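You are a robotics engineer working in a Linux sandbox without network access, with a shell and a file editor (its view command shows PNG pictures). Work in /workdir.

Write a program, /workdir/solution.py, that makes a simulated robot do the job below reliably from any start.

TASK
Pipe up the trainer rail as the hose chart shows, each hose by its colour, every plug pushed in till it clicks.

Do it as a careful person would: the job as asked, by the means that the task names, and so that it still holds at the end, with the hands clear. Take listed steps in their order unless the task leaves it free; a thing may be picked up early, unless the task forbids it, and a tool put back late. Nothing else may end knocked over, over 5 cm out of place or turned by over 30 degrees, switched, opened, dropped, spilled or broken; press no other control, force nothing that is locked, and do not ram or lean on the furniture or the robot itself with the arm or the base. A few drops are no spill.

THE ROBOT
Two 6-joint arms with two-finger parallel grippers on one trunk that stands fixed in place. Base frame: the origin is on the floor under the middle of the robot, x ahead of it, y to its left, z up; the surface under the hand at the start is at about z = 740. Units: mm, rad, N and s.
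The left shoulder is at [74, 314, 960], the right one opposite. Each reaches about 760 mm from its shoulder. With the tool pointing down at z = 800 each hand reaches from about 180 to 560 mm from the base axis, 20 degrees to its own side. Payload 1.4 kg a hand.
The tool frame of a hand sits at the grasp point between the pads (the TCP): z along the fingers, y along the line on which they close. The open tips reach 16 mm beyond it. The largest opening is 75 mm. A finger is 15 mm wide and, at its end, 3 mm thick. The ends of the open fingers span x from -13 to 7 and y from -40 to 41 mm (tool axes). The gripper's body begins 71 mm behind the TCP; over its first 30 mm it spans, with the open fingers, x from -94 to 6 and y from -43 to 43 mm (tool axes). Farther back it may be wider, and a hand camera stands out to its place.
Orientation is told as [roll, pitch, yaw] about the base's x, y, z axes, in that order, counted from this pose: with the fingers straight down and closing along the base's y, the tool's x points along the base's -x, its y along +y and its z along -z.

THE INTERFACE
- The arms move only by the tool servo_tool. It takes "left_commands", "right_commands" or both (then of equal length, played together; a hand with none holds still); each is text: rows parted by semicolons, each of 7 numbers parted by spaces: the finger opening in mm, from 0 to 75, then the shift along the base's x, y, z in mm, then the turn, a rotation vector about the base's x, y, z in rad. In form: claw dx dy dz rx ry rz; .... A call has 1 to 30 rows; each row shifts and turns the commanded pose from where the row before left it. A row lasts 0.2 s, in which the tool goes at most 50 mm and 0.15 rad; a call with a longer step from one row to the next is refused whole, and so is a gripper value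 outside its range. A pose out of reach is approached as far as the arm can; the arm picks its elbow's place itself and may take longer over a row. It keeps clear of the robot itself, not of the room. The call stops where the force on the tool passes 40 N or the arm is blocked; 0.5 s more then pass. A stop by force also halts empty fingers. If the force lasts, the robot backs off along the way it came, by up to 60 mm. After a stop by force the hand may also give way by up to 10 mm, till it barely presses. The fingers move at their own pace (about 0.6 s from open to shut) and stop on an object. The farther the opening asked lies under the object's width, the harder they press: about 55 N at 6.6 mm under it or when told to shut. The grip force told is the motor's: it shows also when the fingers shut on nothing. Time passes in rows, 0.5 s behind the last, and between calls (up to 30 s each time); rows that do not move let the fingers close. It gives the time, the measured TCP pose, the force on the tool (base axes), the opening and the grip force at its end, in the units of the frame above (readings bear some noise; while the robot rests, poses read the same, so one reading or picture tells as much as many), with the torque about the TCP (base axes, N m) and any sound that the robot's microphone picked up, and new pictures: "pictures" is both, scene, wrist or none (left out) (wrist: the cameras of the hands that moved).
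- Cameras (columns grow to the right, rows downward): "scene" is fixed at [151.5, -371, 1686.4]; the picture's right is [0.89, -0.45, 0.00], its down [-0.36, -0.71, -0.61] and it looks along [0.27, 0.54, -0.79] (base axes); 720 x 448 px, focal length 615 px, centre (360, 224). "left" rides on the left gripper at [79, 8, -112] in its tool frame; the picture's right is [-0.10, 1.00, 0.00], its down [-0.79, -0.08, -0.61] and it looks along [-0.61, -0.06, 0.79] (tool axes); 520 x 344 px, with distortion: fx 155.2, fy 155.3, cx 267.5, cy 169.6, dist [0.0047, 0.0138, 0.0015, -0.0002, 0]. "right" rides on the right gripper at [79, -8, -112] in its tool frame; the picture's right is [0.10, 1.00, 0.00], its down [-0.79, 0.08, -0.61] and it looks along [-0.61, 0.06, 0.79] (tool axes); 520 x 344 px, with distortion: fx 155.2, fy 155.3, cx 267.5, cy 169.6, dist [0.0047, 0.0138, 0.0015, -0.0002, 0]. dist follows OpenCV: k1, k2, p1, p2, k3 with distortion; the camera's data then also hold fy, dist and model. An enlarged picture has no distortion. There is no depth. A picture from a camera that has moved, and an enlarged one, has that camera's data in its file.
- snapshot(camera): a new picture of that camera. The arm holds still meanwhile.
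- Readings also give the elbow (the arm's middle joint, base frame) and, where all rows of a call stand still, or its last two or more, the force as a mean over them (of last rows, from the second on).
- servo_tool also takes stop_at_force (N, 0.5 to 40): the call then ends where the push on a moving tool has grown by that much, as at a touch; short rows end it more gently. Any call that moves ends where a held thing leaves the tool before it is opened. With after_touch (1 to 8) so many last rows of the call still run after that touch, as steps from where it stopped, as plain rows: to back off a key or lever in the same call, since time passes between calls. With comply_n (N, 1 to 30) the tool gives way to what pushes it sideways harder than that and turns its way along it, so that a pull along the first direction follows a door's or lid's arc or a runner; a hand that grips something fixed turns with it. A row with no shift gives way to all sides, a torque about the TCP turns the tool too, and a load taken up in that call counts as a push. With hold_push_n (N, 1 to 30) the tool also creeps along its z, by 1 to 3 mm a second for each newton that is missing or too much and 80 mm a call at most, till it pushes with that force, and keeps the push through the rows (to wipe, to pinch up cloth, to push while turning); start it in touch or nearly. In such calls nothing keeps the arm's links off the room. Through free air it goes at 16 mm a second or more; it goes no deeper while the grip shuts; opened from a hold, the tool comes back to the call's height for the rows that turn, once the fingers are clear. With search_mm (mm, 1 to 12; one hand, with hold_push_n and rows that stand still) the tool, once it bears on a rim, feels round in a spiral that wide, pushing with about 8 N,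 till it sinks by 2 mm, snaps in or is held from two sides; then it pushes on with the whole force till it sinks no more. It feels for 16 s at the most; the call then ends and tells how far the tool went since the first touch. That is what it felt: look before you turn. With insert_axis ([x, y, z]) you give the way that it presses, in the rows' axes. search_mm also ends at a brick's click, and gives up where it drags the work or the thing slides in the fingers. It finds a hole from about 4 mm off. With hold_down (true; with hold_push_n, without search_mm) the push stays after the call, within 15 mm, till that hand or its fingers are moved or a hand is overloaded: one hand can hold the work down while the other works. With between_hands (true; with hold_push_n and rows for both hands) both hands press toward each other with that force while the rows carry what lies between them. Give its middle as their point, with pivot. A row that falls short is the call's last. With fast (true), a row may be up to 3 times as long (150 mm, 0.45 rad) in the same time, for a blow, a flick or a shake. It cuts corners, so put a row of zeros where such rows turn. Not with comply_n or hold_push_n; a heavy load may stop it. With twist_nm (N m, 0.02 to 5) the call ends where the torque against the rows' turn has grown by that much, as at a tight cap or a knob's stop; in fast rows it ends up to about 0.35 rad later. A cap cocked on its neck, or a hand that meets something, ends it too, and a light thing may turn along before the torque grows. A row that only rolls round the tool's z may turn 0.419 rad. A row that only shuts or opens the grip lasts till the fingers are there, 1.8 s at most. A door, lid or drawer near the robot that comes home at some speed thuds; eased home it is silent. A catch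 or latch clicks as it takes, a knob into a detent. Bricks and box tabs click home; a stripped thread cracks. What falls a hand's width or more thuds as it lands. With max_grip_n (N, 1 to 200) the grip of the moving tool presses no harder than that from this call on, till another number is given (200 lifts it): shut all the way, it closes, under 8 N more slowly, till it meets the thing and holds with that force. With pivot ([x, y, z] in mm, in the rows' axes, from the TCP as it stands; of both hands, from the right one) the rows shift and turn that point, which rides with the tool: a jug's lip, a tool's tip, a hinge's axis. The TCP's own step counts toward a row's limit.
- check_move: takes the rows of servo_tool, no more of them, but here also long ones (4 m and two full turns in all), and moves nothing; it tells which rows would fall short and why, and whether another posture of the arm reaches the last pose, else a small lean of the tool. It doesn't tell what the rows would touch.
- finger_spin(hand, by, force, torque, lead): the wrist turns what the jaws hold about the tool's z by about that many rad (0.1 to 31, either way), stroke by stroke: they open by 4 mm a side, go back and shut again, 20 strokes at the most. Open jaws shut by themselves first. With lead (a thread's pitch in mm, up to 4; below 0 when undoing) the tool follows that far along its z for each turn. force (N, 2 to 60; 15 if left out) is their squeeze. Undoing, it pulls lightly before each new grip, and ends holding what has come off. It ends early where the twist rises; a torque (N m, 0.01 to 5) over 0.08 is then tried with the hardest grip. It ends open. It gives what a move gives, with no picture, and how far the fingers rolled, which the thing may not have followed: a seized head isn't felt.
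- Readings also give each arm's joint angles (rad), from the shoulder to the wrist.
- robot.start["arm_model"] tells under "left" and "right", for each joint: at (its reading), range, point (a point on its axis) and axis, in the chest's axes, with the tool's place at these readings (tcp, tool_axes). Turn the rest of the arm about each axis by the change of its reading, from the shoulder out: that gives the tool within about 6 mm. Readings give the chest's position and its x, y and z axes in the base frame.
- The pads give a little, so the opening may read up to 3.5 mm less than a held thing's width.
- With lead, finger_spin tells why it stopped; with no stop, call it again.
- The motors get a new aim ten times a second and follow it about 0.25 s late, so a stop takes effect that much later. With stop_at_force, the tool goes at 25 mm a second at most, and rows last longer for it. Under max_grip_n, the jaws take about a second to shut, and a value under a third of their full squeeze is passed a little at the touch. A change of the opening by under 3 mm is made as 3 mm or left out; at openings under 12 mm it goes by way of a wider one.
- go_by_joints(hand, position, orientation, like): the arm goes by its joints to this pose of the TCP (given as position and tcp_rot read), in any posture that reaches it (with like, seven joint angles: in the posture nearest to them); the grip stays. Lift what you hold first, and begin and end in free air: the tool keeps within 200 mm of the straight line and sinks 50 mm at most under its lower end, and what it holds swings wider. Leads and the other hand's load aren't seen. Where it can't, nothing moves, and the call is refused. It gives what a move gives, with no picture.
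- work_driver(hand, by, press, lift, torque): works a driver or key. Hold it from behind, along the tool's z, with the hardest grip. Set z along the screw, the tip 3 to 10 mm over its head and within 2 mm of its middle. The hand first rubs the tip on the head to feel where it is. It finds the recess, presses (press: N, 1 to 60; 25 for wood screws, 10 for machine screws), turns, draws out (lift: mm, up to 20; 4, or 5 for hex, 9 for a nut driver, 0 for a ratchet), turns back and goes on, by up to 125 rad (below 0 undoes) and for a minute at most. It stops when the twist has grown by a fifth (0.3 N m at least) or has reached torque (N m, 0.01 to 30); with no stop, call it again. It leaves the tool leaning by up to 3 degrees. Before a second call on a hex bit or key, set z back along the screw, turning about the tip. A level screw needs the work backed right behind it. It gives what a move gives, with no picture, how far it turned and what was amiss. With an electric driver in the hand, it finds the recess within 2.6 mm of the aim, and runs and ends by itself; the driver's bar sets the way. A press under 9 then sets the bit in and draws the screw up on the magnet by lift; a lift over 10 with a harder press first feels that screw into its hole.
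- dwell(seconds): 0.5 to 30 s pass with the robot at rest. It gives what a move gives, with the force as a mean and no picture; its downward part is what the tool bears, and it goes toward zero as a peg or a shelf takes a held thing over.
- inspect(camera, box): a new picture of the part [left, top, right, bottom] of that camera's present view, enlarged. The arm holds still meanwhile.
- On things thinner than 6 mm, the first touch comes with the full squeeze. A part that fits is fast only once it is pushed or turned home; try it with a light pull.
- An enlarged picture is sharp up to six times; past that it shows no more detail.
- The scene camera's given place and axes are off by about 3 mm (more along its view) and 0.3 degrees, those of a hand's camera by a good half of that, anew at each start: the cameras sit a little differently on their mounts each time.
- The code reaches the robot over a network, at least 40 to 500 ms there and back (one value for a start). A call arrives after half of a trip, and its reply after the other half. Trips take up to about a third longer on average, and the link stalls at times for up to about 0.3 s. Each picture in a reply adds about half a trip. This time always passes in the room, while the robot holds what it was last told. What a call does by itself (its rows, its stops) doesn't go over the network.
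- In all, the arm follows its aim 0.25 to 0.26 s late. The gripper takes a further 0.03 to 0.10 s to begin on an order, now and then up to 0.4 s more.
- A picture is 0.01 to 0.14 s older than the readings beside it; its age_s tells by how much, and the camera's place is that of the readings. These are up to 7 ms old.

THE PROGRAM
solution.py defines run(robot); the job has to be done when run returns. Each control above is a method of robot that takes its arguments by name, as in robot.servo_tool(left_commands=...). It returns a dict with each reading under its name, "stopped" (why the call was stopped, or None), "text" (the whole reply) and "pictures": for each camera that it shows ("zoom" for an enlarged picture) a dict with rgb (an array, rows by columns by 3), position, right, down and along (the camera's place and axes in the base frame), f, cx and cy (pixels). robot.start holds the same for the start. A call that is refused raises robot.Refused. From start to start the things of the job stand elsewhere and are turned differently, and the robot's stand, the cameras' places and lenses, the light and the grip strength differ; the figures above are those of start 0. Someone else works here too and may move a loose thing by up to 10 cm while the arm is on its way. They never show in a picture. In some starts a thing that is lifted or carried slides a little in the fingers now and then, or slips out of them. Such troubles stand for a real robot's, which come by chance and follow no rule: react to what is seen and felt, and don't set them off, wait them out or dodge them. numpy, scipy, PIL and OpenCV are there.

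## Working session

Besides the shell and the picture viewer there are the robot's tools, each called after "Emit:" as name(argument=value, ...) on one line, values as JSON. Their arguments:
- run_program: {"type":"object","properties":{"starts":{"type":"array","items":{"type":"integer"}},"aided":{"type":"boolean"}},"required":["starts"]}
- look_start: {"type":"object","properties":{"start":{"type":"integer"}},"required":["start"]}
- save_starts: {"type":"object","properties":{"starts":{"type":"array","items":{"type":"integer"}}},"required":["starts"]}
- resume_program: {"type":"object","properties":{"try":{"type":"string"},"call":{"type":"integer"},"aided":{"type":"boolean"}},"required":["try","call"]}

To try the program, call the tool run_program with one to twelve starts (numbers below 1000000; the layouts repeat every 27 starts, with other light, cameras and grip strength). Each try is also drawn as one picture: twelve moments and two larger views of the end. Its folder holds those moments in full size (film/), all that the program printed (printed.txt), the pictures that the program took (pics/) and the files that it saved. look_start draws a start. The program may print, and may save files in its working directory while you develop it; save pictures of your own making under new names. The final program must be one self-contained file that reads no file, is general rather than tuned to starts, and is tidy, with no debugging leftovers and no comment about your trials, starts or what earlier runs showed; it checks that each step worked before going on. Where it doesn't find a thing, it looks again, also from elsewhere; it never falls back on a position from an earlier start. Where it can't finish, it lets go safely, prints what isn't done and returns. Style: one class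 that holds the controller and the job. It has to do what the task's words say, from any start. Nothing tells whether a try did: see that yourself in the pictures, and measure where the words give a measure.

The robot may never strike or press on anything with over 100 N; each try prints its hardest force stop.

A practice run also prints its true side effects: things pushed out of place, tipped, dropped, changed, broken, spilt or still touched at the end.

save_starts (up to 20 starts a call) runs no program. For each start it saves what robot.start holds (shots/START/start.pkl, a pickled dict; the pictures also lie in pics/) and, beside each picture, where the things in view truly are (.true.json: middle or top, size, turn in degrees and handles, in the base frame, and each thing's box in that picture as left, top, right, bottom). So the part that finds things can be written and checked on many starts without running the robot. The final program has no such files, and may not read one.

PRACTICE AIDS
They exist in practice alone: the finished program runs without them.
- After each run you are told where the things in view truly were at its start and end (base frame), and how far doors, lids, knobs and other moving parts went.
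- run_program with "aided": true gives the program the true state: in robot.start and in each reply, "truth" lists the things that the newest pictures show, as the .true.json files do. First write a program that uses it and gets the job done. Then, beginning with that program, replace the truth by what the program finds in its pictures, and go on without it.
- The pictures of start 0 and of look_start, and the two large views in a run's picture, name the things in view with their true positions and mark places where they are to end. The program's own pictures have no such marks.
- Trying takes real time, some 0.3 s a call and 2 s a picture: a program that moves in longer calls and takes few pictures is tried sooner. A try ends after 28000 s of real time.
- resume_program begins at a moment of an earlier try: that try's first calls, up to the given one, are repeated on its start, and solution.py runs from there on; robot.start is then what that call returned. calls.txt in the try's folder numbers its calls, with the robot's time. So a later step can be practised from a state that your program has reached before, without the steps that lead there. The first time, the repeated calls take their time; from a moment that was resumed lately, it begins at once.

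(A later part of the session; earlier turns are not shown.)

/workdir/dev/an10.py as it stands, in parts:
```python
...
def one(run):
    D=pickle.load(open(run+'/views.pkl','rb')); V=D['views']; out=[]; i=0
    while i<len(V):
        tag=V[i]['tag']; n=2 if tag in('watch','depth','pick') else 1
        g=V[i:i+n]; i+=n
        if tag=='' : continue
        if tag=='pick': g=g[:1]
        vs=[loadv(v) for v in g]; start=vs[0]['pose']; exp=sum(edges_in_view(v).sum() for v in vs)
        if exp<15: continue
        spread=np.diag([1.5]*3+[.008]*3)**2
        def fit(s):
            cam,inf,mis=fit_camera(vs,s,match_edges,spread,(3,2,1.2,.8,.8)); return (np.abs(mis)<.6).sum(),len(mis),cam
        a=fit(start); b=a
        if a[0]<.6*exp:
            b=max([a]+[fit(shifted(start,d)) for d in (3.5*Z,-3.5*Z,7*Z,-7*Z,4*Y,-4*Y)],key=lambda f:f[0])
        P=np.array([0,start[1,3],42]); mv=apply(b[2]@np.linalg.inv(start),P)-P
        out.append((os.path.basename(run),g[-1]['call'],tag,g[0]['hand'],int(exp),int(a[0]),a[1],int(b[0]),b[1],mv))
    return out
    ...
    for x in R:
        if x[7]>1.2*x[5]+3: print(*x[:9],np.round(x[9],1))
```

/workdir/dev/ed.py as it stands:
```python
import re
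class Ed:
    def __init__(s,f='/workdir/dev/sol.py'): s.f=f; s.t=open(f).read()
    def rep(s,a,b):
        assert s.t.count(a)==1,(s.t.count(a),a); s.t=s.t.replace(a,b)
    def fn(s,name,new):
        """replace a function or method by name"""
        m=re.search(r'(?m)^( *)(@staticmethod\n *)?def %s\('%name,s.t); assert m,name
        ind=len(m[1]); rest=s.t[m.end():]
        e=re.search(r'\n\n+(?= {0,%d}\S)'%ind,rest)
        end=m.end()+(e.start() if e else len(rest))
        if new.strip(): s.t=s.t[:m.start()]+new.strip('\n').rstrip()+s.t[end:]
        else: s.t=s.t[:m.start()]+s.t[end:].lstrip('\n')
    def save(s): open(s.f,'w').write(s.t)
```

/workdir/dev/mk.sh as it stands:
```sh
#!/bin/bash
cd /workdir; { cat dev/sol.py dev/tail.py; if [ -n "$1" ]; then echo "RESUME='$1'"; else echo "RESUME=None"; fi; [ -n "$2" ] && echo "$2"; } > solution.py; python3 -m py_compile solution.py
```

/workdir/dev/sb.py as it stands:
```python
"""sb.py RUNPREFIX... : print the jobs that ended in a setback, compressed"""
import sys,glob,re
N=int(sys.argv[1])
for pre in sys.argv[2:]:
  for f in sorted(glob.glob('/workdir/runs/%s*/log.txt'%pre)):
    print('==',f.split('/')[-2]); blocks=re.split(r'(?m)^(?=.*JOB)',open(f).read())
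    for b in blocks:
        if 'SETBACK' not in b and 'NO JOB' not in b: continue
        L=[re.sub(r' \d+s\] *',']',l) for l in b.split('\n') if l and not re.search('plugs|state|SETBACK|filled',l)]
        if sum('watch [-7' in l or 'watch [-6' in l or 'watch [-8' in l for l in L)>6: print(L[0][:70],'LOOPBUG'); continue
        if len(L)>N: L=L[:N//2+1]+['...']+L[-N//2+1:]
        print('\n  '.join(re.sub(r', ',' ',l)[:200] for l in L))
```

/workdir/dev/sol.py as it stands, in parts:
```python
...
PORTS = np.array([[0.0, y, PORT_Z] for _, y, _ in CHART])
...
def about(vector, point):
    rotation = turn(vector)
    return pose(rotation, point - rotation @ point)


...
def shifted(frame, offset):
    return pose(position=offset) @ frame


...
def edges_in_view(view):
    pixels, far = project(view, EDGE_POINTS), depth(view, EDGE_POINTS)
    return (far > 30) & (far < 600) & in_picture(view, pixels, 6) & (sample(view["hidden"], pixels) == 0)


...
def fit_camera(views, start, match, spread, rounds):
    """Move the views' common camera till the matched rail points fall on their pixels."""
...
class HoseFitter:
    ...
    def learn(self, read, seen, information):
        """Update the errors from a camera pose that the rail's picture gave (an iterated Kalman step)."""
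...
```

```bash
cd /workdir/dev; python3 - <<'E'
from ed import Ed
e=Ed()
e.fn('register','''
    def register(self, views, search=False):
        """Fit the camera to the rail in views taken from one place, and learn from it."""
        read, start = views[0]["read"], views[0]["pose"]
        slopes = self.slopes(lambda errors: self.camera(read, errors))
        spread = slopes @ self.doubt @ slopes.T + np.diag([0.5] * 3 + [0.002] * 3) ** 2
        fit = fit_rail(views, [start] + (guess_camera(views, spread) if search else []), spread)
        if search:
            # The row of ports alone looks the same from all round it.
            tilts = 0.04 * np.array([0, -1, 1, -2, 2, -3, 3])
            fit = fit_rail(views, [about(Y * tilt, PORTS[0]) @ fit["camera"] for tilt in tilts], spread)
        elif fit["fitting"] < 0.55 * fit["in view"]:
            # Some edges may lie farther off than the probes reach.
            nudges = itertools.product([0], (0, -4.5, 4.5), (0, -3.5, 3.5, -7, 7))
            spread += np.diag([1.5] * 3 + [0.008] * 3) ** 2
            fit = fit_rail(views, [shifted(start, nudge) for nudge in nudges], spread)
        least, of_matched, of_all = (100, 0.9, 0.55) if search else (20, 0.7, 0.42)
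        found = fit["fitting"] > max(least, of_matched * fit["matched"], of_all * fit["in view"])
        if found:
            self.learn(read, fit["camera"], fit["information"])
            for view in views:
                view["pose"] = self.camera(view["read"])
        return found
''')
e.rep('''def guess_camera(views, spread):''','''def fit_rail(views, guesses, spread):
    """The best fit of the camera to the rail's edges from these guesses, with the counts of edge points."""
    fits = [fit_camera(views, guess, match_edges, spread, (3, 2, 1.2, 0.8, 0.8)) for guess in guesses]
    camera, information, misses = max(fits, key=lambda fit: (np.abs(fit[2]) < 0.6).sum())
    return dict(camera=camera, information=information, fitting=(np.abs(misses) < 0.6).sum(), matched=len(misses),
                expected=sum(edges_in_view(dict(view, pose=camera)).sum() for view in views))


def guess_camera(views, spread):''')
e.t=e.t.replace('fit["in view"]','fit["expected"]')
e.save()
E
sed -i 's/^R=sum/R=sum/' an10.py; python3 - <<'E'
import re
s=open('/workdir/dev/an10.py').read()
s=s.replace("for d in (3.5*Z,-3.5*Z,7*Z,-7*Z,4*Y,-4*Y)","for d in itertools.product([0], (0, -4.5, 4.5), (0, -3.5, 3.5, -7, 7))").replace("a[0]<.6*exp","a[0]<.55*exp").replace("if x[7]>1.2*x[5]+3: print","if x[7]>x[5] and np.linalg.norm(x[9])>2 and x[7]>max(20,.7*x[8],.42*x[4]) and not (x[0]=='036_start145'): print").replace("03[56]_","03[2356]_")
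open('/workdir/dev/an10.py','w').write(s)
E
time python3 an10.py
```

```text
survey 2441 [0.04 0.33 0.41 0.49 0.66 0.77 0.82 1.  ]
pick 602 [0.07 0.42 0.48 0.55 0.69 0.78 0.85 0.98]
watch 1478 [0.15 0.22 0.56 0.62 0.72 0.78 0.82 0.95]
depth 976 [0.5  0.55 0.58 0.62 0.73 0.78 0.81 0.98]
032_start45 34 survey left 43 9 9 29 29 [1.2 5.4 1.4]
032_start45 36 survey left 119 5 6 107 107 [3.9 2.8 2.9]
032_start45 135 pick right 352 149 174 174 198 [ 1.   4.1 -0.5]
032_start45 163 survey right 235 122 127 129 137 [ 1.9 -0.  -1.4]
032_start48 63 survey right 26 6 7 24 24 [-0.4  1.4  6.7]
032_start52 46 survey right 23 8 9 22 22 [-0.4  1.6 -3.6]
033_start54 52 pick right 321 67 85 226 260 [ 1.3 -1.8 -3.1]
033_start54 459 depth right 110 55 63 72 77 [-0.1 -4.2  0. ]
033_start54 462 depth right 112 56 63 71 75 [ 0.6 -4.  -0.3]
033_start54 468 depth right 110 57 63 73 77 [ 0.2 -4.  -0.1]
033_start54 471 depth right 112 56 60 66 73 [ 0.6 -4.  -0.2]
033_start56 115 survey left 92 41 41 42 48 [ 1.7 -0.6 -1.3]
033_start56 143 survey left 101 48 49 52 55 [ 1.7 -0.8 -1.1]
033_start56 219 survey left 70 31 31 36 40 [ 1.7 -0.3 -1.2]
033_start56 416 survey left 85 44 46 48 51 [ 2.3  0.3 -1.6]
033_start56 447 survey left 45 19 21 23 25 [ 1.3 -2.2 -2.5]
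033_start56 449 survey left 81 41 42 46 49 [ 2.   0.1 -1.4]
033_start68 31 survey left 46 21 24 23 25 [-1.1  1.   2. ]
033_start71 541 survey left 46 25 28 28 29 [-1.6  0.9  5.1]
033_start72 153 pick right 357 190 212 194 213 [ 1.7  4.  -0.8]
033_start74 47 survey right 112 60 60 66 67 [ 2.   1.1 -1.1]
033_start74 317 survey right 85 45 45 48 50 [ 1.7  0.5 -1.3]
033_start74 345 survey right 59 31 33 36 39 [ 1.4  0.5 -1.6]
033_start77 31 survey left 40 20 21 22 22 [ 0.9 -3.9 -5.1]
033_start77 96 survey left 33 18 18 21 21 [-2.  -7.2  5. ]
033_start80 39 survey left 101 34 40 45 53 [ 1.7 -0.1 -1.7]
033_start80 70 survey left 174 75 77 79 87 [ 1.6 -0.2 -1.2]
033_start80 92 pick right 51 6 6 31 32 [-0.4  5.6  3.5]
033_start80 230 survey left 193 105 107 111 116 [ 1.8 -0.4 -1.4]
033_start80 259 survey left 102 41 48 45 50 [ 2.  -0.8 -1.3]
033_start80 261 survey left 150 73 77 77 88 [ 1.9 -0.2 -1.5]
033_start80 331 survey left 61 32 36 35 36 [ 1.9 -0.2 -1.6]
033_start80 333 survey left 122 57 61 62 69 [ 1.9 -0.  -1.5]
033_start80 390 survey left 64 29 31 32 33 [ 2.1 -0.1 -1.5]
035_start107 94 pick right 63 14 21 47 48 [ 1.1 -5.3  1.2]
035_start125 40 survey left 40 20 21 21 21 [-0.9 -1.   2.6]
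035_start125 44 survey left 205 112 112 115 121 [ 1.8  0.1 -1.3]
035_start125 51 survey right 148 78 80 79 81 [ 1.7  0.6 -1.2]
035_start125 144 survey right 121 57 60 60 64 [ 1.7  0.6 -1.1]
035_start125 330 survey left 60 31 34 34 40 [ 1.9 -0.3 -1.6]
035_start125 391 survey right 94 50 54 54 59 [ 1.8  0.4 -1.5]
035_start125 498 survey right 69 37 39 43 45 [ 1.9  0.7 -1.7]
035_start125 500 survey right 59 30 33 37 39 [ 1.8  0.1 -1.5]
035_start81 35 survey left 198 99 106 104 114 [ 2.1  0.2 -1.5]
035_start81 85 survey left 45 22 26 25 29 [ 1.7 -2.8 -2. ]
035_start81 144 survey left 206 105 111 113 124 [ 2.1  0.1 -1.5]
035_start82 102 survey left 35 10 12 21 22 [-0.2 -3.2  3. ]
035_start82 235 survey left 67 32 33 36 44 [ 1.9 -0.2 -1.8]
035_start82 270 survey left 64 31 31 37 40 [ 1.9 -0.4 -2.1]
035_start82 302 survey left 41 22 29 30 33 [ 1.9  0.3 -1.9]
035_start83 247 survey left 65 25 28 36 42 [ 1.9 -0.1 -1.8]
035_start83 275 survey left 53 29 31 31 31 [ 1.5 -0.  -1.4]
035_start83 317 pick right 32 15 15 22 23 [0.4 3.8 3.9]
035_start87 33 survey left 32 14 14 22 22 [ 0.8 -6.4 -2.1]
035_start89 72 survey right 133 68 70 72 74 [ 1.2  0.3 -1.6]
035_start89 74 survey right 110 57 57 58 60 [ 1.6  2.8 -1.3]
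035_start89 371 pick right 373 186 203 198 210 [ 1.6  4.2 -0. ]
035_start98 31 survey left 50 26 27 29 33 [ 0.4 -2.3 -0.1]
035_start98 35 survey left 216 116 117 120 129 [ 2.   0.2 -1.4]
035_start98 99 survey left 45 19 23 23 24 [-1.4 -0.8  1.9]
035_start98 148 survey left 47 24 26 25 31 [ 1.3 -1.1 -1.9]
035_start98 330 survey left 83 45 51 47 50 [ 1.7 -0.4 -1.2]
036_start138 31 survey left 45 21 21 47 48 [-1.1 -3.5  5.4]
036_start139 97 survey left 42 18 21 21 22 [ 1.  -3.5 -2.5]
036_start139 192 survey left 75 34 37 37 40 [ 1.9 -0.1 -1.4]
036_start139 222 survey left 66 32 35 35 37 [ 1.1 -0.8 -2. ]
036_start139 284 survey left 55 27 28 33 37 [ 2.2 -0.1 -1.6]
036_start140 31 survey left 52 25 27 29 32 [ 1.4 -3.2 -2.1]
036_start140 106 survey left 126 63 66 71 78 [ 1.9  0.1 -1.4]
036_start140 139 survey left 41 19 20 21 24 [ 1.1 -1.7 -1.9]
036_start140 142 survey left 101 52 55 55 59 [ 2.1 -0.2 -1.4]
036_start146 46 survey right 24 7 7 21 21 [-0.8  4.3 -1. ]
036_start146 61 survey left 45 23 23 26 26 [ 0.1  1.8 -2.8]
036_start146 72 pick right 96 7 8 88 89 [ 1.  -5.3  4. ]
036_start148 262 survey left 142 78 80 83 88 [ 1.7 -0.3 -1.5]
036_start148 316 survey left 60 31 33 37 40 [ 1.8 -0.3 -1.6]
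036_start148 344 survey left 59 30 32 32 35 [ 1.8 -0.5 -1.6]
036_start148 375 survey left 58 25 29 29 31 [ 1.4  0.4 -1.7]
036_start151 31 survey left 52 23 29 27 32 [ 1.5 -3.2 -2. ]
036_start151 33 survey left 125 66 70 70 77 [ 2.1  0.1 -1.5]
036_start151 49 pick left 42 23 25 28 33 [-0.1  3.2  0.4]
036_start151 61 survey left 43 21 26 22 23 [-0.6  0.1  2.7]
036_start151 198 survey left 79 39 43 40 46 [ 2.2 -0.1 -1.5]
036_start151 257 survey left 78 35 38 39 43 [ 1.9 -0.8 -1.8]
036_start153 31 survey left 42 16 19 25 25 [-0.2  6.2  3. ]
036_start153 81 survey left 43 19 20 21 25 [ 1.4  1.3 -2.1]
real	1m15.844s
user	2m14.995s
sys	0m4.453s
```

```bash
cd /workdir/dev; python3 - <<'E'
from ed import Ed
e=Ed()
e.rep('''        elif fit["fitting"] < 0.55 * fit["expected"]:
            # Some edges may lie farther off than the probes reach.
''','''        elif fit["fitting"] < 0.5 * fit["expected"]:
            # Edges may lie farther off than the probes reach, but only a clearly better fit shows it.
''')
e.rep('''            fit = fit_rail(views, [shifted(start, nudge) for nudge in nudges], spread)
''','''            other = fit_rail(views, [shifted(start, nudge) for nudge in nudges], spread)
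            fit = other if other["fitting"] > 1.5 * fit["fitting"] else fit
''')
e.rep("(20, 0.7, 0.42)","(20, 0.7, 0.4)")
e.save()
E
./mk.sh "" ""
```

```text
(no output)
```

Emit:
run_program(starts=[145,154,155,156,157,159,160,147,152,141,143,158])

```text
start 145: the program ran to its end; ended at 811 s after 463 calls; force stops 1, the hardest at 40 N; side effects: none; picture: runs/039_start145/film.png
truly, at the start (base frame, mm): red hose middle [406.0, 21.0, 744.0]; red hose plug middle [480.0, 105.0, 748.0], turned -73.0 degrees; red hose plug middle [514.0, -6.0, 748.0], turned -73.0 degrees; blue hose middle [461.0, 584.0, 744.0]; blue hose plug middle [573.0, 579.0, 748.0], turned -124.0 degrees; blue hose plug middle [508.0, 483.0, 748.0], turned -124.0 degrees; yellow hose middle [335.0, 238.0, 744.0]; yellow hose plug middle [440.0, 276.0, 748.0], turned -102.0 degrees; yellow hose plug middle [416.0, 162.0, 748.0], turned -102.0 degrees; green hose middle [351.0, -160.0, 744.0]; green hose plug middle [458.0, -129.0, 748.0], turned -105.0 degrees; green hose plug middle [429.0, -241.0, 748.0], turned -105.0 degrees; black hose middle [351.0, 23.0, 746.0]; black hose plug middle [466.0, 34.0, 748.0], turned -112.0 degrees; black hose plug middle [413.0, -60.0, 748.0], turned -108.0 degrees
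truly, at the end (base frame, mm): red hose middle [438.0, 429.0, 762.0]; red hose plug middle [531.0, 480.0, 782.0], turned -90.0 degrees; red hose plug middle [531.0, 380.0, 782.0], turned -90.0 degrees; blue hose middle [438.0, 265.0, 768.0]; blue hose plug middle [531.0, 330.0, 782.0], turned -90.0 degrees; blue hose plug middle [531.0, 200.0, 782.0], turned -90.0 degrees; yellow hose middle [447.0, 180.0, 767.0]; yellow hose plug middle [531.0, 280.0, 782.0], turned -90.0 degrees; yellow hose plug middle [531.0, 80.0, 782.0], turned -90.0 degrees; green hose middle [447.0, 50.0, 769.0]; green hose plug middle [531.0, 150.0, 782.0], turned -90.0 degrees; green hose plug middle [531.0, -50.0, 782.0], turned -90.0 degrees; black hose middle [446.0, -70.0, 771.0]; black hose plug middle [531.0, 30.0, 782.0], turned -90.0 degrees; black hose plug middle [531.0, -170.0, 782.0], turned -90.0 degrees
[463 810s] filled 10 setbacks 1 shifts 3 sounds snapsnapsnapsnapsnapsnapsnapsnapsnapsnap cpu 36

start 154: the program ran to its end; ended at 818 s after 483 calls; force stops 0; side effects: none; picture: runs/039_start154/film.png
truly, at the start (base frame, mm): red hose middle [420.0, -49.0, 746.0]; red hose plug middle [523.0, -1.0, 748.0], turned -95.0 degrees; red hose plug middle [506.0, -116.0, 748.0], turned -94.0 degrees; blue hose middle [445.0, 387.0, 744.0]; blue hose plug middle [557.0, 390.0, 748.0], turned -119.0 degrees; blue hose plug middle [500.0, 289.0, 748.0], turned -119.0 degrees; yellow hose middle [372.0, 178.0, 744.0]; yellow hose plug middle [483.0, 192.0, 748.0], turned -114.0 degrees; yellow hose plug middle [436.0, 86.0, 748.0], turned -114.0 degrees; green hose middle [315.0, -285.0, 744.0]; green hose plug middle [414.0, -234.0, 748.0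], turned -94.0 degrees; green hose plug middle [406.0, -349.0, 748.0], turned -94.0 degrees; black hose middle [378.0, -131.0, 744.0]; black hose plug middle [476.0, -78.0, 748.0], turned -93.0 degrees; black hose plug middle [470.0, -194.0, 748.0], turned -93.0 degrees
truly, at the end (base frame, mm): red hose middle [437.0, 230.0, 764.0]; red hose plug middle [531.0, 280.0, 782.0], turned -90.0 degrees; red hose plug middle [531.0, 180.0, 782.0], turned -90.0 degrees; blue hose middle [438.0, 64.0, 767.0]; blue hose plug middle [531.0, 130.0, 782.0], turned -90.0 degrees; blue hose plug middle [531.0, 0.0, 782.0], turned -90.0 degrees; yellow hose middle [447.0, -20.0, 766.0]; yellow hose plug middle [531.0, 80.0, 782.0], turned -90.0 degrees; yellow hose plug middle [531.0, -120.0, 782.0], turned -90.0 degrees; green hose middle [447.0, -150.0, 769.0]; green hose plug middle [531.0, -50.0, 782.0], turned -90.0 degrees; green hose plug middle [531.0, -250.0, 782.0], turned -90.0 degrees; black hose middle [446.0, -269.0, 770.0]; black hose plug middle [531.0, -170.0, 782.0], turned -90.0 degrees; black hose plug middle [531.0, -370.0, 781.0], turned -90.0 degrees
[483 818s] filled 10 setbacks 0 shifts 4 sounds snapsnapsnapsnapsnapsnapsnapsnapsnapsnap cpu 36

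start 155: the program ran to its end; ended at 664 s after 447 calls; force stops 0; side effects: none; picture: runs/039_start155/film.png
truly, at the start (base frame, mm): red hose middle [356.0, -155.0, 746.0]; red hose plug middle [396.0, -57.0, 748.0], turned -59.0 degrees; red hose plug middle [471.0, -144.0, 748.0], turned -53.0 degrees; blue hose middle [256.0, 189.0, 743.0]; blue hose plug middle [319.0, 281.0, 748.0], turned -66.0 degrees; blue hose plug middle [367.0, 175.0, 748.0], turned -66.0 degrees; yellow hose middle [359.0, 79.0, 744.0]; yellow hose plug middle [461.0, 126.0, 748.0], turned -97.0 degrees; yellow hose plug middle [447.0, 11.0, 748.0], turned -97.0 degrees; green hose middle [339.0, -331.0, 744.0]; green hose plug middle [437.0, -278.0, 748.0], turned -93.0 degrees; green hose plug middle [431.0, -394.0, 748.0], turned -93.0 degrees; black hose middle [346.0, -159.0, 744.0]; black hose plug middle [451.0, -111.0, 748.0], turned -97.0 degrees; black hose plug middle [430.0, -228.0, 748.0], turned -94.0 degrees
truly, at the end (base frame, mm): red hose middle [388.0, 281.0, 763.0]; red hose plug middle [481.0, 330.0, 782.0], turned -90.0 degrees; red hose plug middle [481.0, 230.0, 782.0], turned -90.0 degrees; blue hose middle [388.0, 114.0, 767.0]; blue hose plug middle [481.0, 180.0, 782.0], turned -90.0 degrees; blue hose plug middle [481.0, 50.0, 782.0], turned -90.0 degrees; yellow hose middle [398.0, 30.0, 766.0]; yellow hose plug middle [481.0, 130.0, 782.0], turned -90.0 degrees; yellow hose plug middle [481.0, -70.0, 782.0], turned -90.0 degrees; green hose middle [397.0, -100.0, 768.0]; green hose plug middle [481.0, 0.0, 782.0], turned -90.0 degrees; green hose plug middle [481.0, -200.0, 782.0], turned -90.0 degrees; black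 hose middle [396.0, -219.0, 770.0]; black hose plug middle [481.0, -120.0, 782.0], turned -90.0 degrees; black hose plug middle [481.0, -320.0, 782.0], turned -90.0 degrees
[447 664s] filled 10 setbacks 0 shifts 3 sounds snapsnapsnapsnapsnapsnapsnapsnapsnapsnap cpu 34

start 156: the program ran to its end; ended at 706 s after 446 calls; force stops 0; side effects: none; picture: runs/039_start156/film.png
truly, at the start (base frame, mm): red hose middle [387.0, 194.0, 744.0]; red hose plug middle [498.0, 210.0, 748.0], turned -113.0 degrees; red hose plug middle [452.0, 103.0, 748.0], turned -113.0 degrees; blue hose middle [288.0, 318.0, 742.0]; blue hose plug middle [347.0, 411.0, 748.0], turned -64.0 degrees; blue hose plug middle [400.0, 309.0, 749.0], turned -64.0 degrees; yellow hose middle [360.0, 314.0, 744.0]; yellow hose plug middle [455.0, 372.0, 748.0], turned -90.0 degrees; yellow hose plug middle [455.0, 256.0, 748.0], turned -90.0 degrees; green hose middle [325.0, -51.0, 744.0]; green hose plug middle [431.0, -22.0, 748.0], turned -108.0 degrees; green hose plug middle [400.0, -135.0, 748.0], turned -107.0 degrees; black hose middle [412.0, -61.0, 744.0]; black hose plug middle [513.0, -12.0, 748.0], turned -95.0 degrees; black hose plug middle [502.0, -127.0, 748.0], turned -95.0 degrees
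truly, at the end (base frame, mm): red hose middle [437.0, 430.0, 765.0]; red hose plug middle [531.0, 480.0, 782.0], turned -90.0 degrees; red hose plug middle [531.0, 380.0, 782.0], turned -90.0 degrees; blue hose middle [437.0, 265.0, 774.0]; blue hose plug middle [531.0, 200.0, 782.0], turned 90.0 degrees; blue hose plug middle [531.0, 330.0, 782.0], turned 90.0 degrees; yellow hose middle [446.0, 179.0, 772.0]; yellow hose plug middle [531.0, 280.0, 782.0], turned -90.0 degrees; yellow hose plug middle [531.0, 80.0, 782.0], turned -90.0 degrees; green hose middle [447.0, 51.0, 771.0]; green hose plug middle [531.0, -50.0, 782.0], turned 90.0 degrees; green hose plug middle [531.0, 150.0, 782.0], turned 90.0 degrees; black hose middle [447.0, -70.0, 768.0]; black hose plug middle [531.0, 30.0, 782.0], turned -90.0 degrees; black hose plug middle [531.0, -170.0, 782.0], turned -90.0 degrees
[446 706s] filled 10 setbacks 0 shifts 3 sounds snapsnapsnapsnapsnapsnapsnapsnapsnapsnap cpu 35

start 157: the program ran to its end; ended at 735 s after 433 calls; force stops 0; side effects: none; picture: runs/039_start157/film.png
truly, at the start (base frame, mm): red hose middle [370.0, 119.0, 746.0]; red hose plug middle [500.0, 113.0, 748.0], turned -113.0 degrees; red hose plug middle [386.0, 9.0, 748.0], turned -136.0 degrees; blue hose middle [309.0, 292.0, 744.0]; blue hose plug middle [406.0, 346.0, 748.0], turned -92.0 degrees; blue hose plug middle [403.0, 231.0, 748.0], turned -92.0 degrees; yellow hose middle [358.0, 123.0, 744.0]; yellow hose plug middle [462.0, 168.0, 748.0], turned -94.0 degrees; yellow hose plug middle [445.0, 56.0, 748.0], turned -99.0 degrees; green hose middle [297.0, -257.0, 742.0]; green hose plug middle [409.0, -254.0, 748.0], turned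 -120.0 degrees; green hose plug middle [351.0, -355.0, 748.0], turned -120.0 degrees; black hose middle [388.0, -174.0, 744.0]; black hose plug middle [455.0, -84.0, 748.0], turned -68.0 degrees; black hose plug middle [498.0, -192.0, 748.0], turned -68.0 degrees
truly, at the end (base frame, mm): red hose middle [437.0, 230.0, 764.0]; red hose plug middle [531.0, 280.0, 782.0], turned -90.0 degrees; red hose plug middle [531.0, 180.0, 782.0], turned -90.0 degrees; blue hose middle [438.0, 64.0, 768.0]; blue hose plug middle [531.0, 130.0, 782.0], turned -90.0 degrees; blue hose plug middle [531.0, 0.0, 782.0], turned -90.0 degrees; yellow hose middle [447.0, -20.0, 769.0]; yellow hose plug middle [531.0, 80.0, 782.0], turned -90.0 degrees; yellow hose plug middle [531.0, -120.0, 782.0], turned -90.0 degrees; green hose middle [448.0, -150.0, 767.0]; green hose plug middle [531.0, -50.0, 782.0], turned -90.0 degrees; green hose plug middle [531.0, -250.0, 782.0], turned -90.0 degrees; black hose middle [446.0, -270.0, 770.0]; black hose plug middle [531.0, -170.0, 782.0], turned -90.0 degrees; black hose plug middle [531.0, -370.0, 782.0], turned -90.0 degrees
[433 735s] filled 10 setbacks 0 shifts 2 sounds snapsnapsnapsnapsnapsnapsnapsnapsnapsnap cpu 31

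start 159: the program ran to its end; ended at 733 s after 487 calls; force stops 0; side effects: none; picture: runs/039_start159/film.png
truly, at the start (base frame, mm): red hose middle [323.0, -101.0, 745.0]; red hose plug middle [375.0, -5.0, 748.0], turned -58.0 degrees; red hose plug middle [434.0, -95.0, 748.0], turned -58.0 degrees; blue hose middle [277.0, 236.0, 744.0]; blue hose plug middle [343.0, 326.0, 748.0], turned -68.0 degrees; blue hose plug middle [387.0, 219.0, 748.0], turned -68.0 degrees; yellow hose middle [357.0, 25.0, 744.0]; yellow hose plug middle [451.0, 85.0, 748.0], turned -89.0 degrees; yellow hose plug middle [454.0, -31.0, 748.0], turned -89.0 degrees; green hose middle [342.0, -315.0, 746.0]; green hose plug middle [401.0, -222.0, 748.0], turned -66.0 degrees; green hose plug middle [455.0, -327.0, 748.0], turned -64.0 degrees; black hose middle [343.0, -218.0, 744.0]; black hose plug middle [440.0, -166.0, 748.0], turned -91.0 degrees; black hose plug middle [437.0, -275.0, 748.0], turned -92.0 degrees
truly, at the end (base frame, mm): red hose middle [386.0, 230.0, 773.0]; red hose plug middle [481.0, 180.0, 782.0], turned 90.0 degrees; red hose plug middle [481.0, 280.0, 782.0], turned 90.0 degrees; blue hose middle [388.0, 65.0, 767.0]; blue hose plug middle [481.0, 130.0, 782.0], turned -90.0 degrees; blue hose plug middle [481.0, 0.0, 782.0], turned -90.0 degrees; yellow hose middle [398.0, -20.0, 766.0]; yellow hose plug middle [481.0, 80.0, 782.0], turned -90.0 degrees; yellow hose plug middle [481.0, -120.0, 782.0], turned -90.0 degrees; green hose middle [397.0, -150.0, 769.0]; green hose plug middle [481.0, -50.0, 782.0], turned -90.0 degrees; green hose plug middle [481.0, -250.0, 782.0], turned -90.0 degrees; black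 hose middle [396.0, -270.0, 771.0]; black hose plug middle [481.0, -170.0, 782.0], turned -90.0 degrees; black hose plug middle [481.0, -370.0, 782.0], turned -90.0 degrees
[487 733s] filled 10 setbacks 0 shifts 5 sounds snapsnapsnapsnapsnapsnapsnapsnapsnapsnap cpu 38

start 160: the program ran to its end; ended at 823 s after 456 calls; force stops 0; side effects: none; picture: runs/039_start160/film.png
truly, at the start (base frame, mm): red hose middle [372.0, 29.0, 745.0]; red hose plug middle [489.0, 34.0, 748.0], turned -117.0 degrees; red hose plug middle [420.0, -70.0, 748.0], turned -120.0 degrees; blue hose middle [388.0, 294.0, 744.0]; blue hose plug middle [429.0, 397.0, 748.0], turned -53.0 degrees; blue hose plug middle [499.0, 305.0, 748.0], turned -53.0 degrees; yellow hose middle [293.0, 86.0, 745.0]; yellow hose plug middle [398.0, 127.0, 748.0], turned -98.0 degrees; yellow hose plug middle [376.0, 13.0, 748.0], turned -101.0 degrees; green hose middle [383.0, -358.0, 744.0]; green hose plug middle [491.0, -330.0, 748.0], turned -107.0 degrees; green hose plug middle [458.0, -441.0, 748.0], turned -107.0 degrees; black hose middle [401.0, -81.0, 744.0]; black hose plug middle [488.0, -11.0, 748.0], turned -83.0 degrees; black hose plug middle [503.0, -126.0, 748.0], turned -82.0 degrees
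truly, at the end (base frame, mm): red hose middle [437.0, 280.0, 765.0]; red hose plug middle [531.0, 330.0, 782.0], turned -90.0 degrees; red hose plug middle [531.0, 230.0, 782.0], turned -90.0 degrees; blue hose middle [438.0, 114.0, 768.0]; blue hose plug middle [531.0, 180.0, 781.0], turned -90.0 degrees; blue hose plug middle [531.0, 50.0, 782.0], turned -90.0 degrees; yellow hose middle [447.0, 30.0, 769.0]; yellow hose plug middle [531.0, 130.0, 782.0], turned -90.0 degrees; yellow hose plug middle [531.0, -70.0, 782.0], turned -90.0 degrees; green hose middle [447.0, -101.0, 769.0]; green hose plug middle [531.0, 0.0, 782.0], turned -90.0 degrees; green hose plug middle [531.0, -200.0, 782.0], turned -90.0 degrees; black hose middle [447.0, -220.0, 767.0]; black hose plug middle [531.0, -120.0, 782.0], turned -90.0 degrees; black hose plug middle [531.0, -320.0, 782.0], turned -90.0 degrees
[456 823s] filled 10 setbacks 0 shifts 4 sounds snapsnapsnapsnapsnapsnapsnapsnapsnapsnap cpu 35

start 147: the program ran to its end; ended at 776 s after 490 calls; force stops 0; side effects: none; picture: runs/039_start147/film.png
truly, at the start (base frame, mm): red hose middle [399.0, 218.0, 744.0]; red hose plug middle [506.0, 248.0, 748.0], turned -107.0 degrees; red hose plug middle [474.0, 136.0, 748.0], turned -105.0 degrees; blue hose middle [447.0, 511.0, 744.0]; blue hose plug middle [555.0, 541.0, 748.0], turned -106.0 degrees; blue hose plug middle [523.0, 429.0, 748.0], turned -106.0 degrees; yellow hose middle [383.0, 257.0, 746.0]; yellow hose plug middle [465.0, 324.0, 748.0], turned -85.0 degrees; yellow hose plug middle [490.0, 214.0, 748.0], turned -84.0 degrees; green hose middle [402.0, -300.0, 744.0]; green hose plug middle [465.0, -208.0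, 748.0], turned -65.0 degrees; green hose plug middle [513.0, -313.0, 748.0], turned -65.0 degrees; black hose middle [354.0, -55.0, 744.0]; black hose plug middle [458.0, -14.0, 748.0], turned -100.0 degrees; black hose plug middle [438.0, -129.0, 748.0], turned -100.0 degrees
truly, at the end (base frame, mm): red hose middle [437.0, 380.0, 765.0]; red hose plug middle [531.0, 430.0, 782.0], turned -90.0 degrees; red hose plug middle [531.0, 330.0, 782.0], turned -90.0 degrees; blue hose middle [439.0, 215.0, 764.0]; blue hose plug middle [531.0, 280.0, 782.0], turned -90.0 degrees; blue hose plug middle [531.0, 150.0, 782.0], turned -90.0 degrees; yellow hose middle [447.0, 130.0, 769.0]; yellow hose plug middle [531.0, 230.0, 782.0], turned -90.0 degrees; yellow hose plug middle [531.0, 30.0, 782.0], turned -90.0 degrees; green hose middle [447.0, 0.0, 771.0]; green hose plug middle [531.0, 100.0, 782.0], turned -90.0 degrees; green hose plug middle [531.0, -100.0, 782.0], turned -90.0 degrees; black hose middle [446.0, -120.0, 775.0]; black hose plug middle [531.0, -220.0, 781.0], turned 90.0 degrees; black hose plug middle [531.0, -20.0, 782.0], turned 90.0 degrees
[490 775s] filled 10 setbacks 0 shifts 5 sounds snapsnapsnapsnapsnapsnapsnapsnapsnapsnap cpu 37

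start 152: the program ran to its end; ended at 759 s after 529 calls; force stops 0; side effects: none; picture: runs/039_start152/film.png
truly, at the start (base frame, mm): red hose middle [427.0, -116.0, 762.0]; red hose plug middle [472.0, -72.0, 748.0], turned -73.0 degrees; red hose plug middle [506.0, -183.0, 748.0], turned -73.0 degrees; blue hose middle [414.0, 388.0, 744.0]; blue hose plug middle [524.0, 407.0, 748.0], turned -112.0 degrees; blue hose plug middle [481.0, 299.0, 748.0], turned -112.0 degrees; yellow hose middle [343.0, 184.0, 744.0]; yellow hose plug middle [454.0, 192.0, 748.0], turned -117.0 degrees; yellow hose plug middle [401.0, 89.0, 748.0], turned -117.0 degrees; green hose middle [373.0, -343.0, 744.0]; green hose plug middle [483.0, -324.0, 748.0], turned -112.0 degrees; green hose plug middle [440.0, -432.0, 748.0], turned -112.0 degrees; black hose middle [342.0, -10.0, 744.0]; black hose plug middle [453.0, 1.0, 748.0], turned -116.0 degrees; black hose plug middle [403.0, -104.0, 748.0], turned -116.0 degrees
truly, at the end (base frame, mm): red hose middle [472.0, 310.0, 791.0]; red hose plug middle [531.0, 330.0, 782.0], turned -90.0 degrees; red hose plug middle [531.0, 230.0, 782.0], turned -90.0 degrees; blue hose middle [438.0, 114.0, 768.0]; blue hose plug middle [531.0, 180.0, 781.0], turned -90.0 degrees; blue hose plug middle [531.0, 50.0, 782.0], turned -90.0 degrees; yellow hose middle [447.0, 29.0, 769.0]; yellow hose plug middle [531.0, 130.0, 782.0], turned -90.0 degrees; yellow hose plug middle [531.0, -70.0, 782.0], turned -90.0 degrees; green hose middle [448.0, -100.0, 766.0]; green hose plug middle [531.0, 0.0, 782.0], turned -90.0 degrees; green hose plug middle [531.0, -200.0, 782.0], turned -90.0 degrees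; black hose middle [446.0, -220.0, 770.0]; black hose plug middle [531.0, -120.0, 782.0], turned -90.0 degrees; black hose plug middle [531.0, -320.0, 782.0], turned -90.0 degrees
[529 759s] filled 10 setbacks 3 shifts 5 sounds snapsnapsnapsnapsnapsnapsnapsnapsnapsnap cpu 41

start 141: the program ran to its end; ended at 945 s after 507 calls; force stops 0; side effects: none; picture: runs/039_start141/film.png
truly, at the start (base frame, mm): red hose middle [411.0, 14.0, 744.0]; red hose plug middle [522.0, 53.0, 748.0], turned -106.0 degrees; red hose plug middle [489.0, -58.0, 748.0], turned -106.0 degrees; blue hose middle [322.0, 375.0, 746.0]; blue hose plug middle [375.0, 479.0, 748.0], turned -55.0 degrees; blue hose plug middle [432.0, 370.0, 748.0], turned -60.0 degrees; yellow hose middle [418.0, 351.0, 744.0]; yellow hose plug middle [528.0, 357.0, 748.0], turned -118.0 degrees; yellow hose plug middle [475.0, 254.0, 748.0], turned -118.0 degrees; green hose middle [384.0, -310.0, 744.0]; green hose plug middle [456.0, -225.0, 748.0], turned -71.0 degrees; green hose plug middle [493.0, -335.0, 748.0], turned -71.0 degrees; black hose middle [301.0, 22.0, 743.0]; black hose plug middle [403.0, 69.0, 748.0], turned -96.0 degrees; black hose plug middle [390.0, -46.0, 748.0], turned -96.0 degrees
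truly, at the end (base frame, mm): red hose middle [437.0, 369.0, 765.0]; red hose plug middle [531.0, 430.0, 782.0], turned -90.0 degrees; red hose plug middle [531.0, 330.0, 782.0], turned -90.0 degrees; blue hose middle [438.0, 215.0, 768.0]; blue hose plug middle [531.0, 280.0, 782.0], turned -90.0 degrees; blue hose plug middle [531.0, 150.0, 782.0], turned -90.0 degrees; yellow hose middle [447.0, 130.0, 769.0]; yellow hose plug middle [531.0, 230.0, 782.0], turned -90.0 degrees; yellow hose plug middle [531.0, 30.0, 782.0], turned -90.0 degrees; green hose middle [448.0, 0.0, 766.0]; green hose plug middle [531.0, 100.0, 782.0], turned -90.0 degrees; green hose plug middle [531.0, -100.0, 782.0], turned -90.0 degrees; black hose middle [447.0, -120.0, 769.0]; black hose plug middle [531.0, -20.0, 782.0], turned -90.0 degrees; black hose plug middle [531.0, -220.0, 782.0], turned -90.0 degrees
[507 944s] filled 10 setbacks 1 shifts 4 sounds snapsnapsnapsnapsnapsnapsnapsnapsnapsnap cpu 38

start 143: the program ran to its end; ended at 799 s after 473 calls; force stops 0; side effects: none; picture: runs/039_start143/film.png
truly, at the start (base frame, mm): red hose middle [409.0, 40.0, 749.0]; red hose plug middle [510.0, 49.0, 748.0], turned -109.0 degrees; red hose plug middle [472.0, -60.0, 748.0], turned -109.0 degrees; blue hose middle [392.0, 510.0, 744.0]; blue hose plug middle [503.0, 520.0, 748.0], turned -116.0 degrees; blue hose plug middle [452.0, 416.0, 748.0], turned -116.0 degrees; yellow hose middle [404.0, 182.0, 744.0]; yellow hose plug middle [503.0, 235.0, 748.0], turned -93.0 degrees; yellow hose plug middle [496.0, 119.0, 748.0], turned -93.0 degrees; green hose middle [417.0, -345.0, 744.0]; green hose plug middle [477.0, -252.0, 748.0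], turned -64.0 degrees; green hose plug middle [528.0, -356.0, 748.0], turned -64.0 degrees; black hose middle [342.0, -122.0, 744.0]; black hose plug middle [389.0, -21.0, 748.0], turned -56.0 degrees; black hose plug middle [453.0, -118.0, 748.0], turned -56.0 degrees
truly, at the end (base frame, mm): red hose middle [438.0, 396.0, 769.0]; red hose plug middle [531.0, 430.0, 782.0], turned -90.0 degrees; red hose plug middle [531.0, 330.0, 782.0], turned -90.0 degrees; blue hose middle [438.0, 215.0, 767.0]; blue hose plug middle [531.0, 280.0, 782.0], turned -90.0 degrees; blue hose plug middle [531.0, 150.0, 782.0], turned -90.0 degrees; yellow hose middle [448.0, 130.0, 766.0]; yellow hose plug middle [531.0, 230.0, 782.0], turned -90.0 degrees; yellow hose plug middle [531.0, 30.0, 782.0], turned -90.0 degrees; green hose middle [447.0, -2.0, 771.0]; green hose plug middle [531.0, 100.0, 782.0], turned -90.0 degrees; green hose plug middle [531.0, -100.0, 782.0], turned -90.0 degrees; black hose middle [447.0, -120.0, 767.0]; black hose plug middle [531.0, -20.0, 782.0], turned -90.0 degrees; black hose plug middle [531.0, -220.0, 782.0], turned -90.0 degrees
[473 799s] filled 10 setbacks 0 shifts 3 sounds snapsnapsnapsnapsnapsnapsnapsnapsnapsnap cpu 35

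start 158: the program ran to its end; ended at 941 s after 498 calls; force stops 0; side effects: none; picture: runs/039_start158/film.png
truly, at the start (base frame, mm): red hose middle [359.0, 114.0, 744.0]; red hose plug middle [457.0, 168.0, 748.0], turned -92.0 degrees; red hose plug middle [452.0, 52.0, 748.0], turned -92.0 degrees; blue hose middle [399.0, 552.0, 744.0]; blue hose plug middle [510.0, 540.0, 748.0], turned -128.0 degrees; blue hose plug middle [439.0, 448.0, 748.0], turned -128.0 degrees; yellow hose middle [342.0, 343.0, 744.0]; yellow hose plug middle [454.0, 343.0, 748.0], turned -121.0 degrees; yellow hose plug middle [394.0, 244.0, 748.0], turned -121.0 degrees; green hose middle [255.0, -276.0, 743.0]; green hose plug middle [317.0, -183.0, 748.0], turned -65.0 degrees; green hose plug middle [366.0, -289.0, 748.0], turned -65.0 degrees; black hose middle [321.0, -19.0, 744.0]; black hose plug middle [431.0, -1.0, 748.0], turned -112.0 degrees; black hose plug middle [387.0, -109.0, 748.0], turned -112.0 degrees
truly, at the end (base frame, mm): red hose middle [387.0, 380.0, 766.0]; red hose plug middle [481.0, 430.0, 782.0], turned -90.0 degrees; red hose plug middle [481.0, 330.0, 782.0], turned -90.0 degrees; blue hose middle [388.0, 214.0, 770.0]; blue hose plug middle [481.0, 280.0, 782.0], turned -90.0 degrees; blue hose plug middle [481.0, 150.0, 782.0], turned -90.0 degrees; yellow hose middle [397.0, 130.0, 773.0]; yellow hose plug middle [481.0, 30.0, 782.0], turned 90.0 degrees; yellow hose plug middle [481.0, 230.0, 782.0], turned 90.0 degrees; green hose middle [397.0, 0.0, 771.0]; green hose plug middle [481.0, 100.0, 782.0], turned -90.0 degrees; green hose plug middle [481.0, -100.0, 782.0], turned -90.0 degrees; black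 hose middle [397.0, -120.0, 767.0]; black hose plug middle [481.0, -20.0, 782.0], turned -90.0 degrees; black hose plug middle [481.0, -220.0, 782.0], turned -90.0 degrees
[498 940s] filled 10 setbacks 0 shifts 5 sounds snapsnapsnapsnapsnapsnapsnapsnapsnapsnap cpu 38
```

```bash
cd /workdir; python3 dev/sb.py 10 039 | cut -c1-260; sed -n 1,22p runs/039_start145/log.txt | cut -c1-200; grep -n "stopp" runs/039_start145/log.txt | cut -c1-300;  grep -h "pick True" runs/039_*/log.txt | grep "gap [2-6]\." | cut -c1-140
```

```text
== 039_start141
[183]JOB black (-92 -669 6 a-23) right P 0.62 along 0  -> 7 cost 2 cpu 0.4
  [189]pick True reg FAIL 17/17 d0.0 gap 14.2 tool (-97 -665 17 a157) pad [2.0 -0.0 -0.3]
  [195]watch [-16.3 -0.9 0.8] share 0.39 reg 169/188 d0.9 pad [2.0 -0.8 -0.4] P 0.62 trim [0.0 0.0 0.0]
  [198]watch [-6.9 -1.3 -0.1] share 0.41 reg 169/184 d0.3 pad [2.0 -0.8 -0.3] P 0.61 trim [0.0 0.0 0.0]
  [201]watch [0.2 -0.0 -0.8] share 0.38 reg 153/168 d1.0 pad [2.2 -0.1 -0.1] P 0.63 trim [0.0 0.9 0.1]
  [204]watch [-0.9 -0.7 -4.0] share 0.38 reg 161/177 d0.6 pad [2.2 -0.1 -0.3] P 0.63 trim [0.0 0.9 0.6]
  [207]watch [6.9 -1.2 10.8] share 0.43 reg 160/172 d0.2 pad [1.9 0.3 -1.1] P 0.30 trim [0.0 1.4 2.7]
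== 039_start143
== 039_start145
[358]JOB black (-100 -750 6 a-9) right P 0.72 along 0  -> 7 cost 4 cpu 0.5
  [363]servo pick lag [0.0 0.0 0.0] F [-2.5 -0.2 0.2] ['stopped in row 8 (right hand): the force on the tool passed its limit at 40 N (the readings are from after the stop); the commanded pose is now th
  [363]pick False reg 43/48 d0.6 gap 26.8 tool (-110 -747 20 a171) pad None
== 039_start147
== 039_start152
[103]JOB red (-74 -404 6 a17) right P 0.5 along 0  -> slot -330 yaw 0.0 cost 14 cpu 0.2
  [108]pick False reg 190/247 d1.1 gap 27.3 tool (-81 -405 59 a-163) pad None
[438]JOB red (-105 47 6 a75) left P 0.5 along 0  -> 0 cost 0 cpu 0.1
  [449]pick False reg 50/50 d0.6 gap 26.9 tool (-111 40 62 a-110) pad None
[455]JOB red (-105 46 6 a71) left P 0.62 along -4  -> 0 cost 27 cpu 0.1
  [458]pick False reg 51/54 d0.7 gap 26.9 tool (-107 35 61 a-109) pad None
== 039_start154
== 039_start155
== 039_start156
== 039_start157
== 039_start158
== 039_start159
== 039_start160
[6 8s] right reg 385/389 d120.2
[9 12s] right reg 317/320 d3.0
[12 16s] right reg 130/138 d12.6
[15 20s] right reg 230/232 d1.9
[20 30s] left reg 593/594 d6.8
[23 33s] left reg 320/321 d3.3
[26 37s] left reg 344/348 d7.6
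[29 42s] left reg 392/394 d1.0
[29 42s] --- state 0
[46 74s] plugs red[-517, -377](-66 -377 6 a18)(-33 -488 7 a17)<bla blu[6, 161](-38 6 6 a-34)(31 105 8 a-34) yel[-316, -185](-129 -316 6 a-11)(-107 -204 7 a-13) gre[-719, -585](-119 -719 7 a-15)(-89 -6
[46 74s] JOB black (-230 -423 8 a39) right P 0.15 along r140  -> slot -790 yaw 1.6 cost 12 cpu 0.4
[51 84s]   pick True reg 59/59 d5.2 gap 4.0 tool (-231 -422 23 a-138) pad [2.6, -0.0, 4.4]
[58 106s] --- state 2
[66 119s] plugs red[-514, -377](-67 -377 7 a17)(-33 -488 8 a17) blu[6, 161](-38 6 6 a-34)(31 105 8 a-34) yel[-316, -185](-130 -316 7 a-11)(-107 -204 7 a-13) gre[-719, -585](-119 -719 7 a-15)(-89 -607 
[66 119s] JOB red (-187 -468 8 a-75) left P 0.15 along r160  -> slot -490 yaw -1.6 cost 4 cpu 0.3
[73 136s]   pick True reg 52/53 d1.0 gap 4.5 tool (-190 -466 18 a105) pad [-0.3, -0.0, -0.5]
[80 155s] --- state 4
[86 165s] plugs red[-549, -440](-88 -533 6 a14)(-91 -459 7 a-17) blu[6, 161](-38 6 6 a-34)(31 105 8 a-34) yel[-316, -185](-107 -204 7 a-13)(-130 -316 6 a-11) gre[-719, -585](-119 -719 7 a-15)(-89 -607
[86 165s] JOB yellow (-107 -204 7 a-13) left P 0.5 along 0  -> 3 cost 0 cpu 0.5
[92 178s]   pick True reg 205/211 d0.6 gap 14.2 tool (-115 -200 17 a168) pad [-0.8, -0.0, -1.2]
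[93 180s]   servo carry lag [-4.0, 2.0, -9.0] F [0.0, 0.4, 0.7] []
[97 184s]   watch [-20.0, -0.1, -6.0] share 0.66 reg 288/308 d0.4 pad [-0.3, 0.5, -0.2] P 0.51 trim [0.0, 0.0, 0.0]
110:[363 648s]   servo pick lag [0.0, 0.0, 0.0] F [-2.5, -0.2, 0.2] ['stopped in row 8 (right hand): the force on the tool passed its limit at 40 N (the readings are from after the stop); the commanded pose is now the measured one']
[54 95s]   pick True reg 32/32 d0.2 gap 4.1 tool (-209 -754 17 a-81) pad [0.4, -0.0, -1.2]
[74 143s]   pick True reg 79/79 d0.9 gap 4.4 tool (-189 -404 18 a-120) pad [1.6, -0.0, -0.4]
[61 96s]   pick True reg FAIL 0/0 d0.0 gap 4.2 tool (-201 97 19 a-112) pad [-0.1, 0.0, 0.4]
[81 138s]   pick True reg 115/115 d0.8 gap 4.2 tool (-179 -360 17 a-109) pad [2.7, -0.0, -0.9]
[396 669s]   pick True reg 63/63 d0.6 gap 4.0 tool (-151 -477 17 a131) pad [1.9, -0.0, -1.0]
[51 84s]   pick True reg 59/59 d5.2 gap 4.0 tool (-231 -422 23 a-138) pad [2.6, -0.0, 4.4]
[73 136s]   pick True reg 52/53 d1.0 gap 4.5 tool (-190 -466 18 a105) pad [-0.3, -0.0, -0.5]
[218 387s]   pick True reg FAIL 0/0 d0.0 gap 4.1 tool (-229 -477 18 a77) pad [0.0, 0.0, -0.2]
[51 74s]   pick True reg FAIL 0/0 d0.0 gap 4.4 tool (-189 -746 18 a105) pad [-0.7, 0.0, -0.6]
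[91 156s]   pick True reg FAIL 0/0 d0.0 gap 4.1 tool (-147 88 19 a-101) pad [-1.4, -0.0, 0.3]
[107 190s]   pick True reg 86/86 d0.6 gap 3.7 tool (-213 -172 18 a90) pad [0.3, -0.0, -0.1]
[199 342s]   pick True reg FAIL 0/0 d0.0 gap 4.1 tool (-229 158 18 a-117) pad [-0.2, 0.0, 0.0]
[51 66s]   pick True reg 30/37 d0.5 gap 4.2 tool (-223 -660 19 a-106) pad [-0.9, -0.0, 0.9]
[90 144s]   pick True reg FAIL 0/0 d0.0 gap 4.2 tool (-177 84 19 a-119) pad [-1.9, 0.0, 0.2]
[58 93s]   pick True reg FAIL 0/0 d0.0 gap 4.2 tool (-220 -83 17 a67) pad [0.2, 0.0, -0.9]
[77 134s]   pick True reg 84/89 d0.8 gap 4.5 tool (-152 119 17 a77) pad [1.8, -0.0, -1.1]
[96 175s]   pick True reg 60/60 d0.8 gap 4.2 tool (-168 -309 19 a74) pad [-2.5, -0.0, 0.3]
[120 231s]   pick True reg 48/48 d0.9 gap 4.2 tool (-221 -416 18 a-85) pad [-0.6, 0.0, -0.7]
[92 159s]   pick True reg 44/46 d0.5 gap 4.1 tool (-199 -493 18 a96) pad [-0.9, -0.0, -0.3]
[55 82s]   pick True reg 90/90 d0.2 gap 4.6 tool (-207 -272 18 a-107) pad [-0.6, 0.0, -0.3]
[51 82s]   pick True reg 49/49 d1.8 gap 4.1 tool (-205 -466 17 a103) pad [-0.4, -0.0, -1.5]
[158 302s]   pick True reg FAIL 0/0 d0.0 gap 4.3 tool (-141 150 18 a-120) pad [0.2, 0.0, -0.4]
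[177 345s]   pick True reg 105/105 d1.0 gap 4.3 tool (-182 -302 18 a-103) pad [0.5, -0.0, -0.8]
[55 77s]   pick True reg 95/95 d1.1 gap 4.5 tool (-212 -412 21 a131) pad [-0.8, -0.0, 2.5]
[315 494s]   pick True reg 27/32 d0.3 gap 4.1 tool (-205 -500 18 a93) pad [-0.9, 0.0, -0.7]
[72 134s]   pick True reg 68/69 d1.5 gap 4.2 tool (-214 -280 18 a-116) pad [0.2, -0.0, 0.1]
[93 187s]   pick True reg 104/104 d0.4 gap 4.6 tool (-194 -414 19 a-93) pad [0.0, 0.0, 0.5]
[111 228s]   pick True reg 43/43 d0.7 gap 4.6 tool (-213 -679 18 a-103) pad [-0.3, 0.0, -0.1]
```

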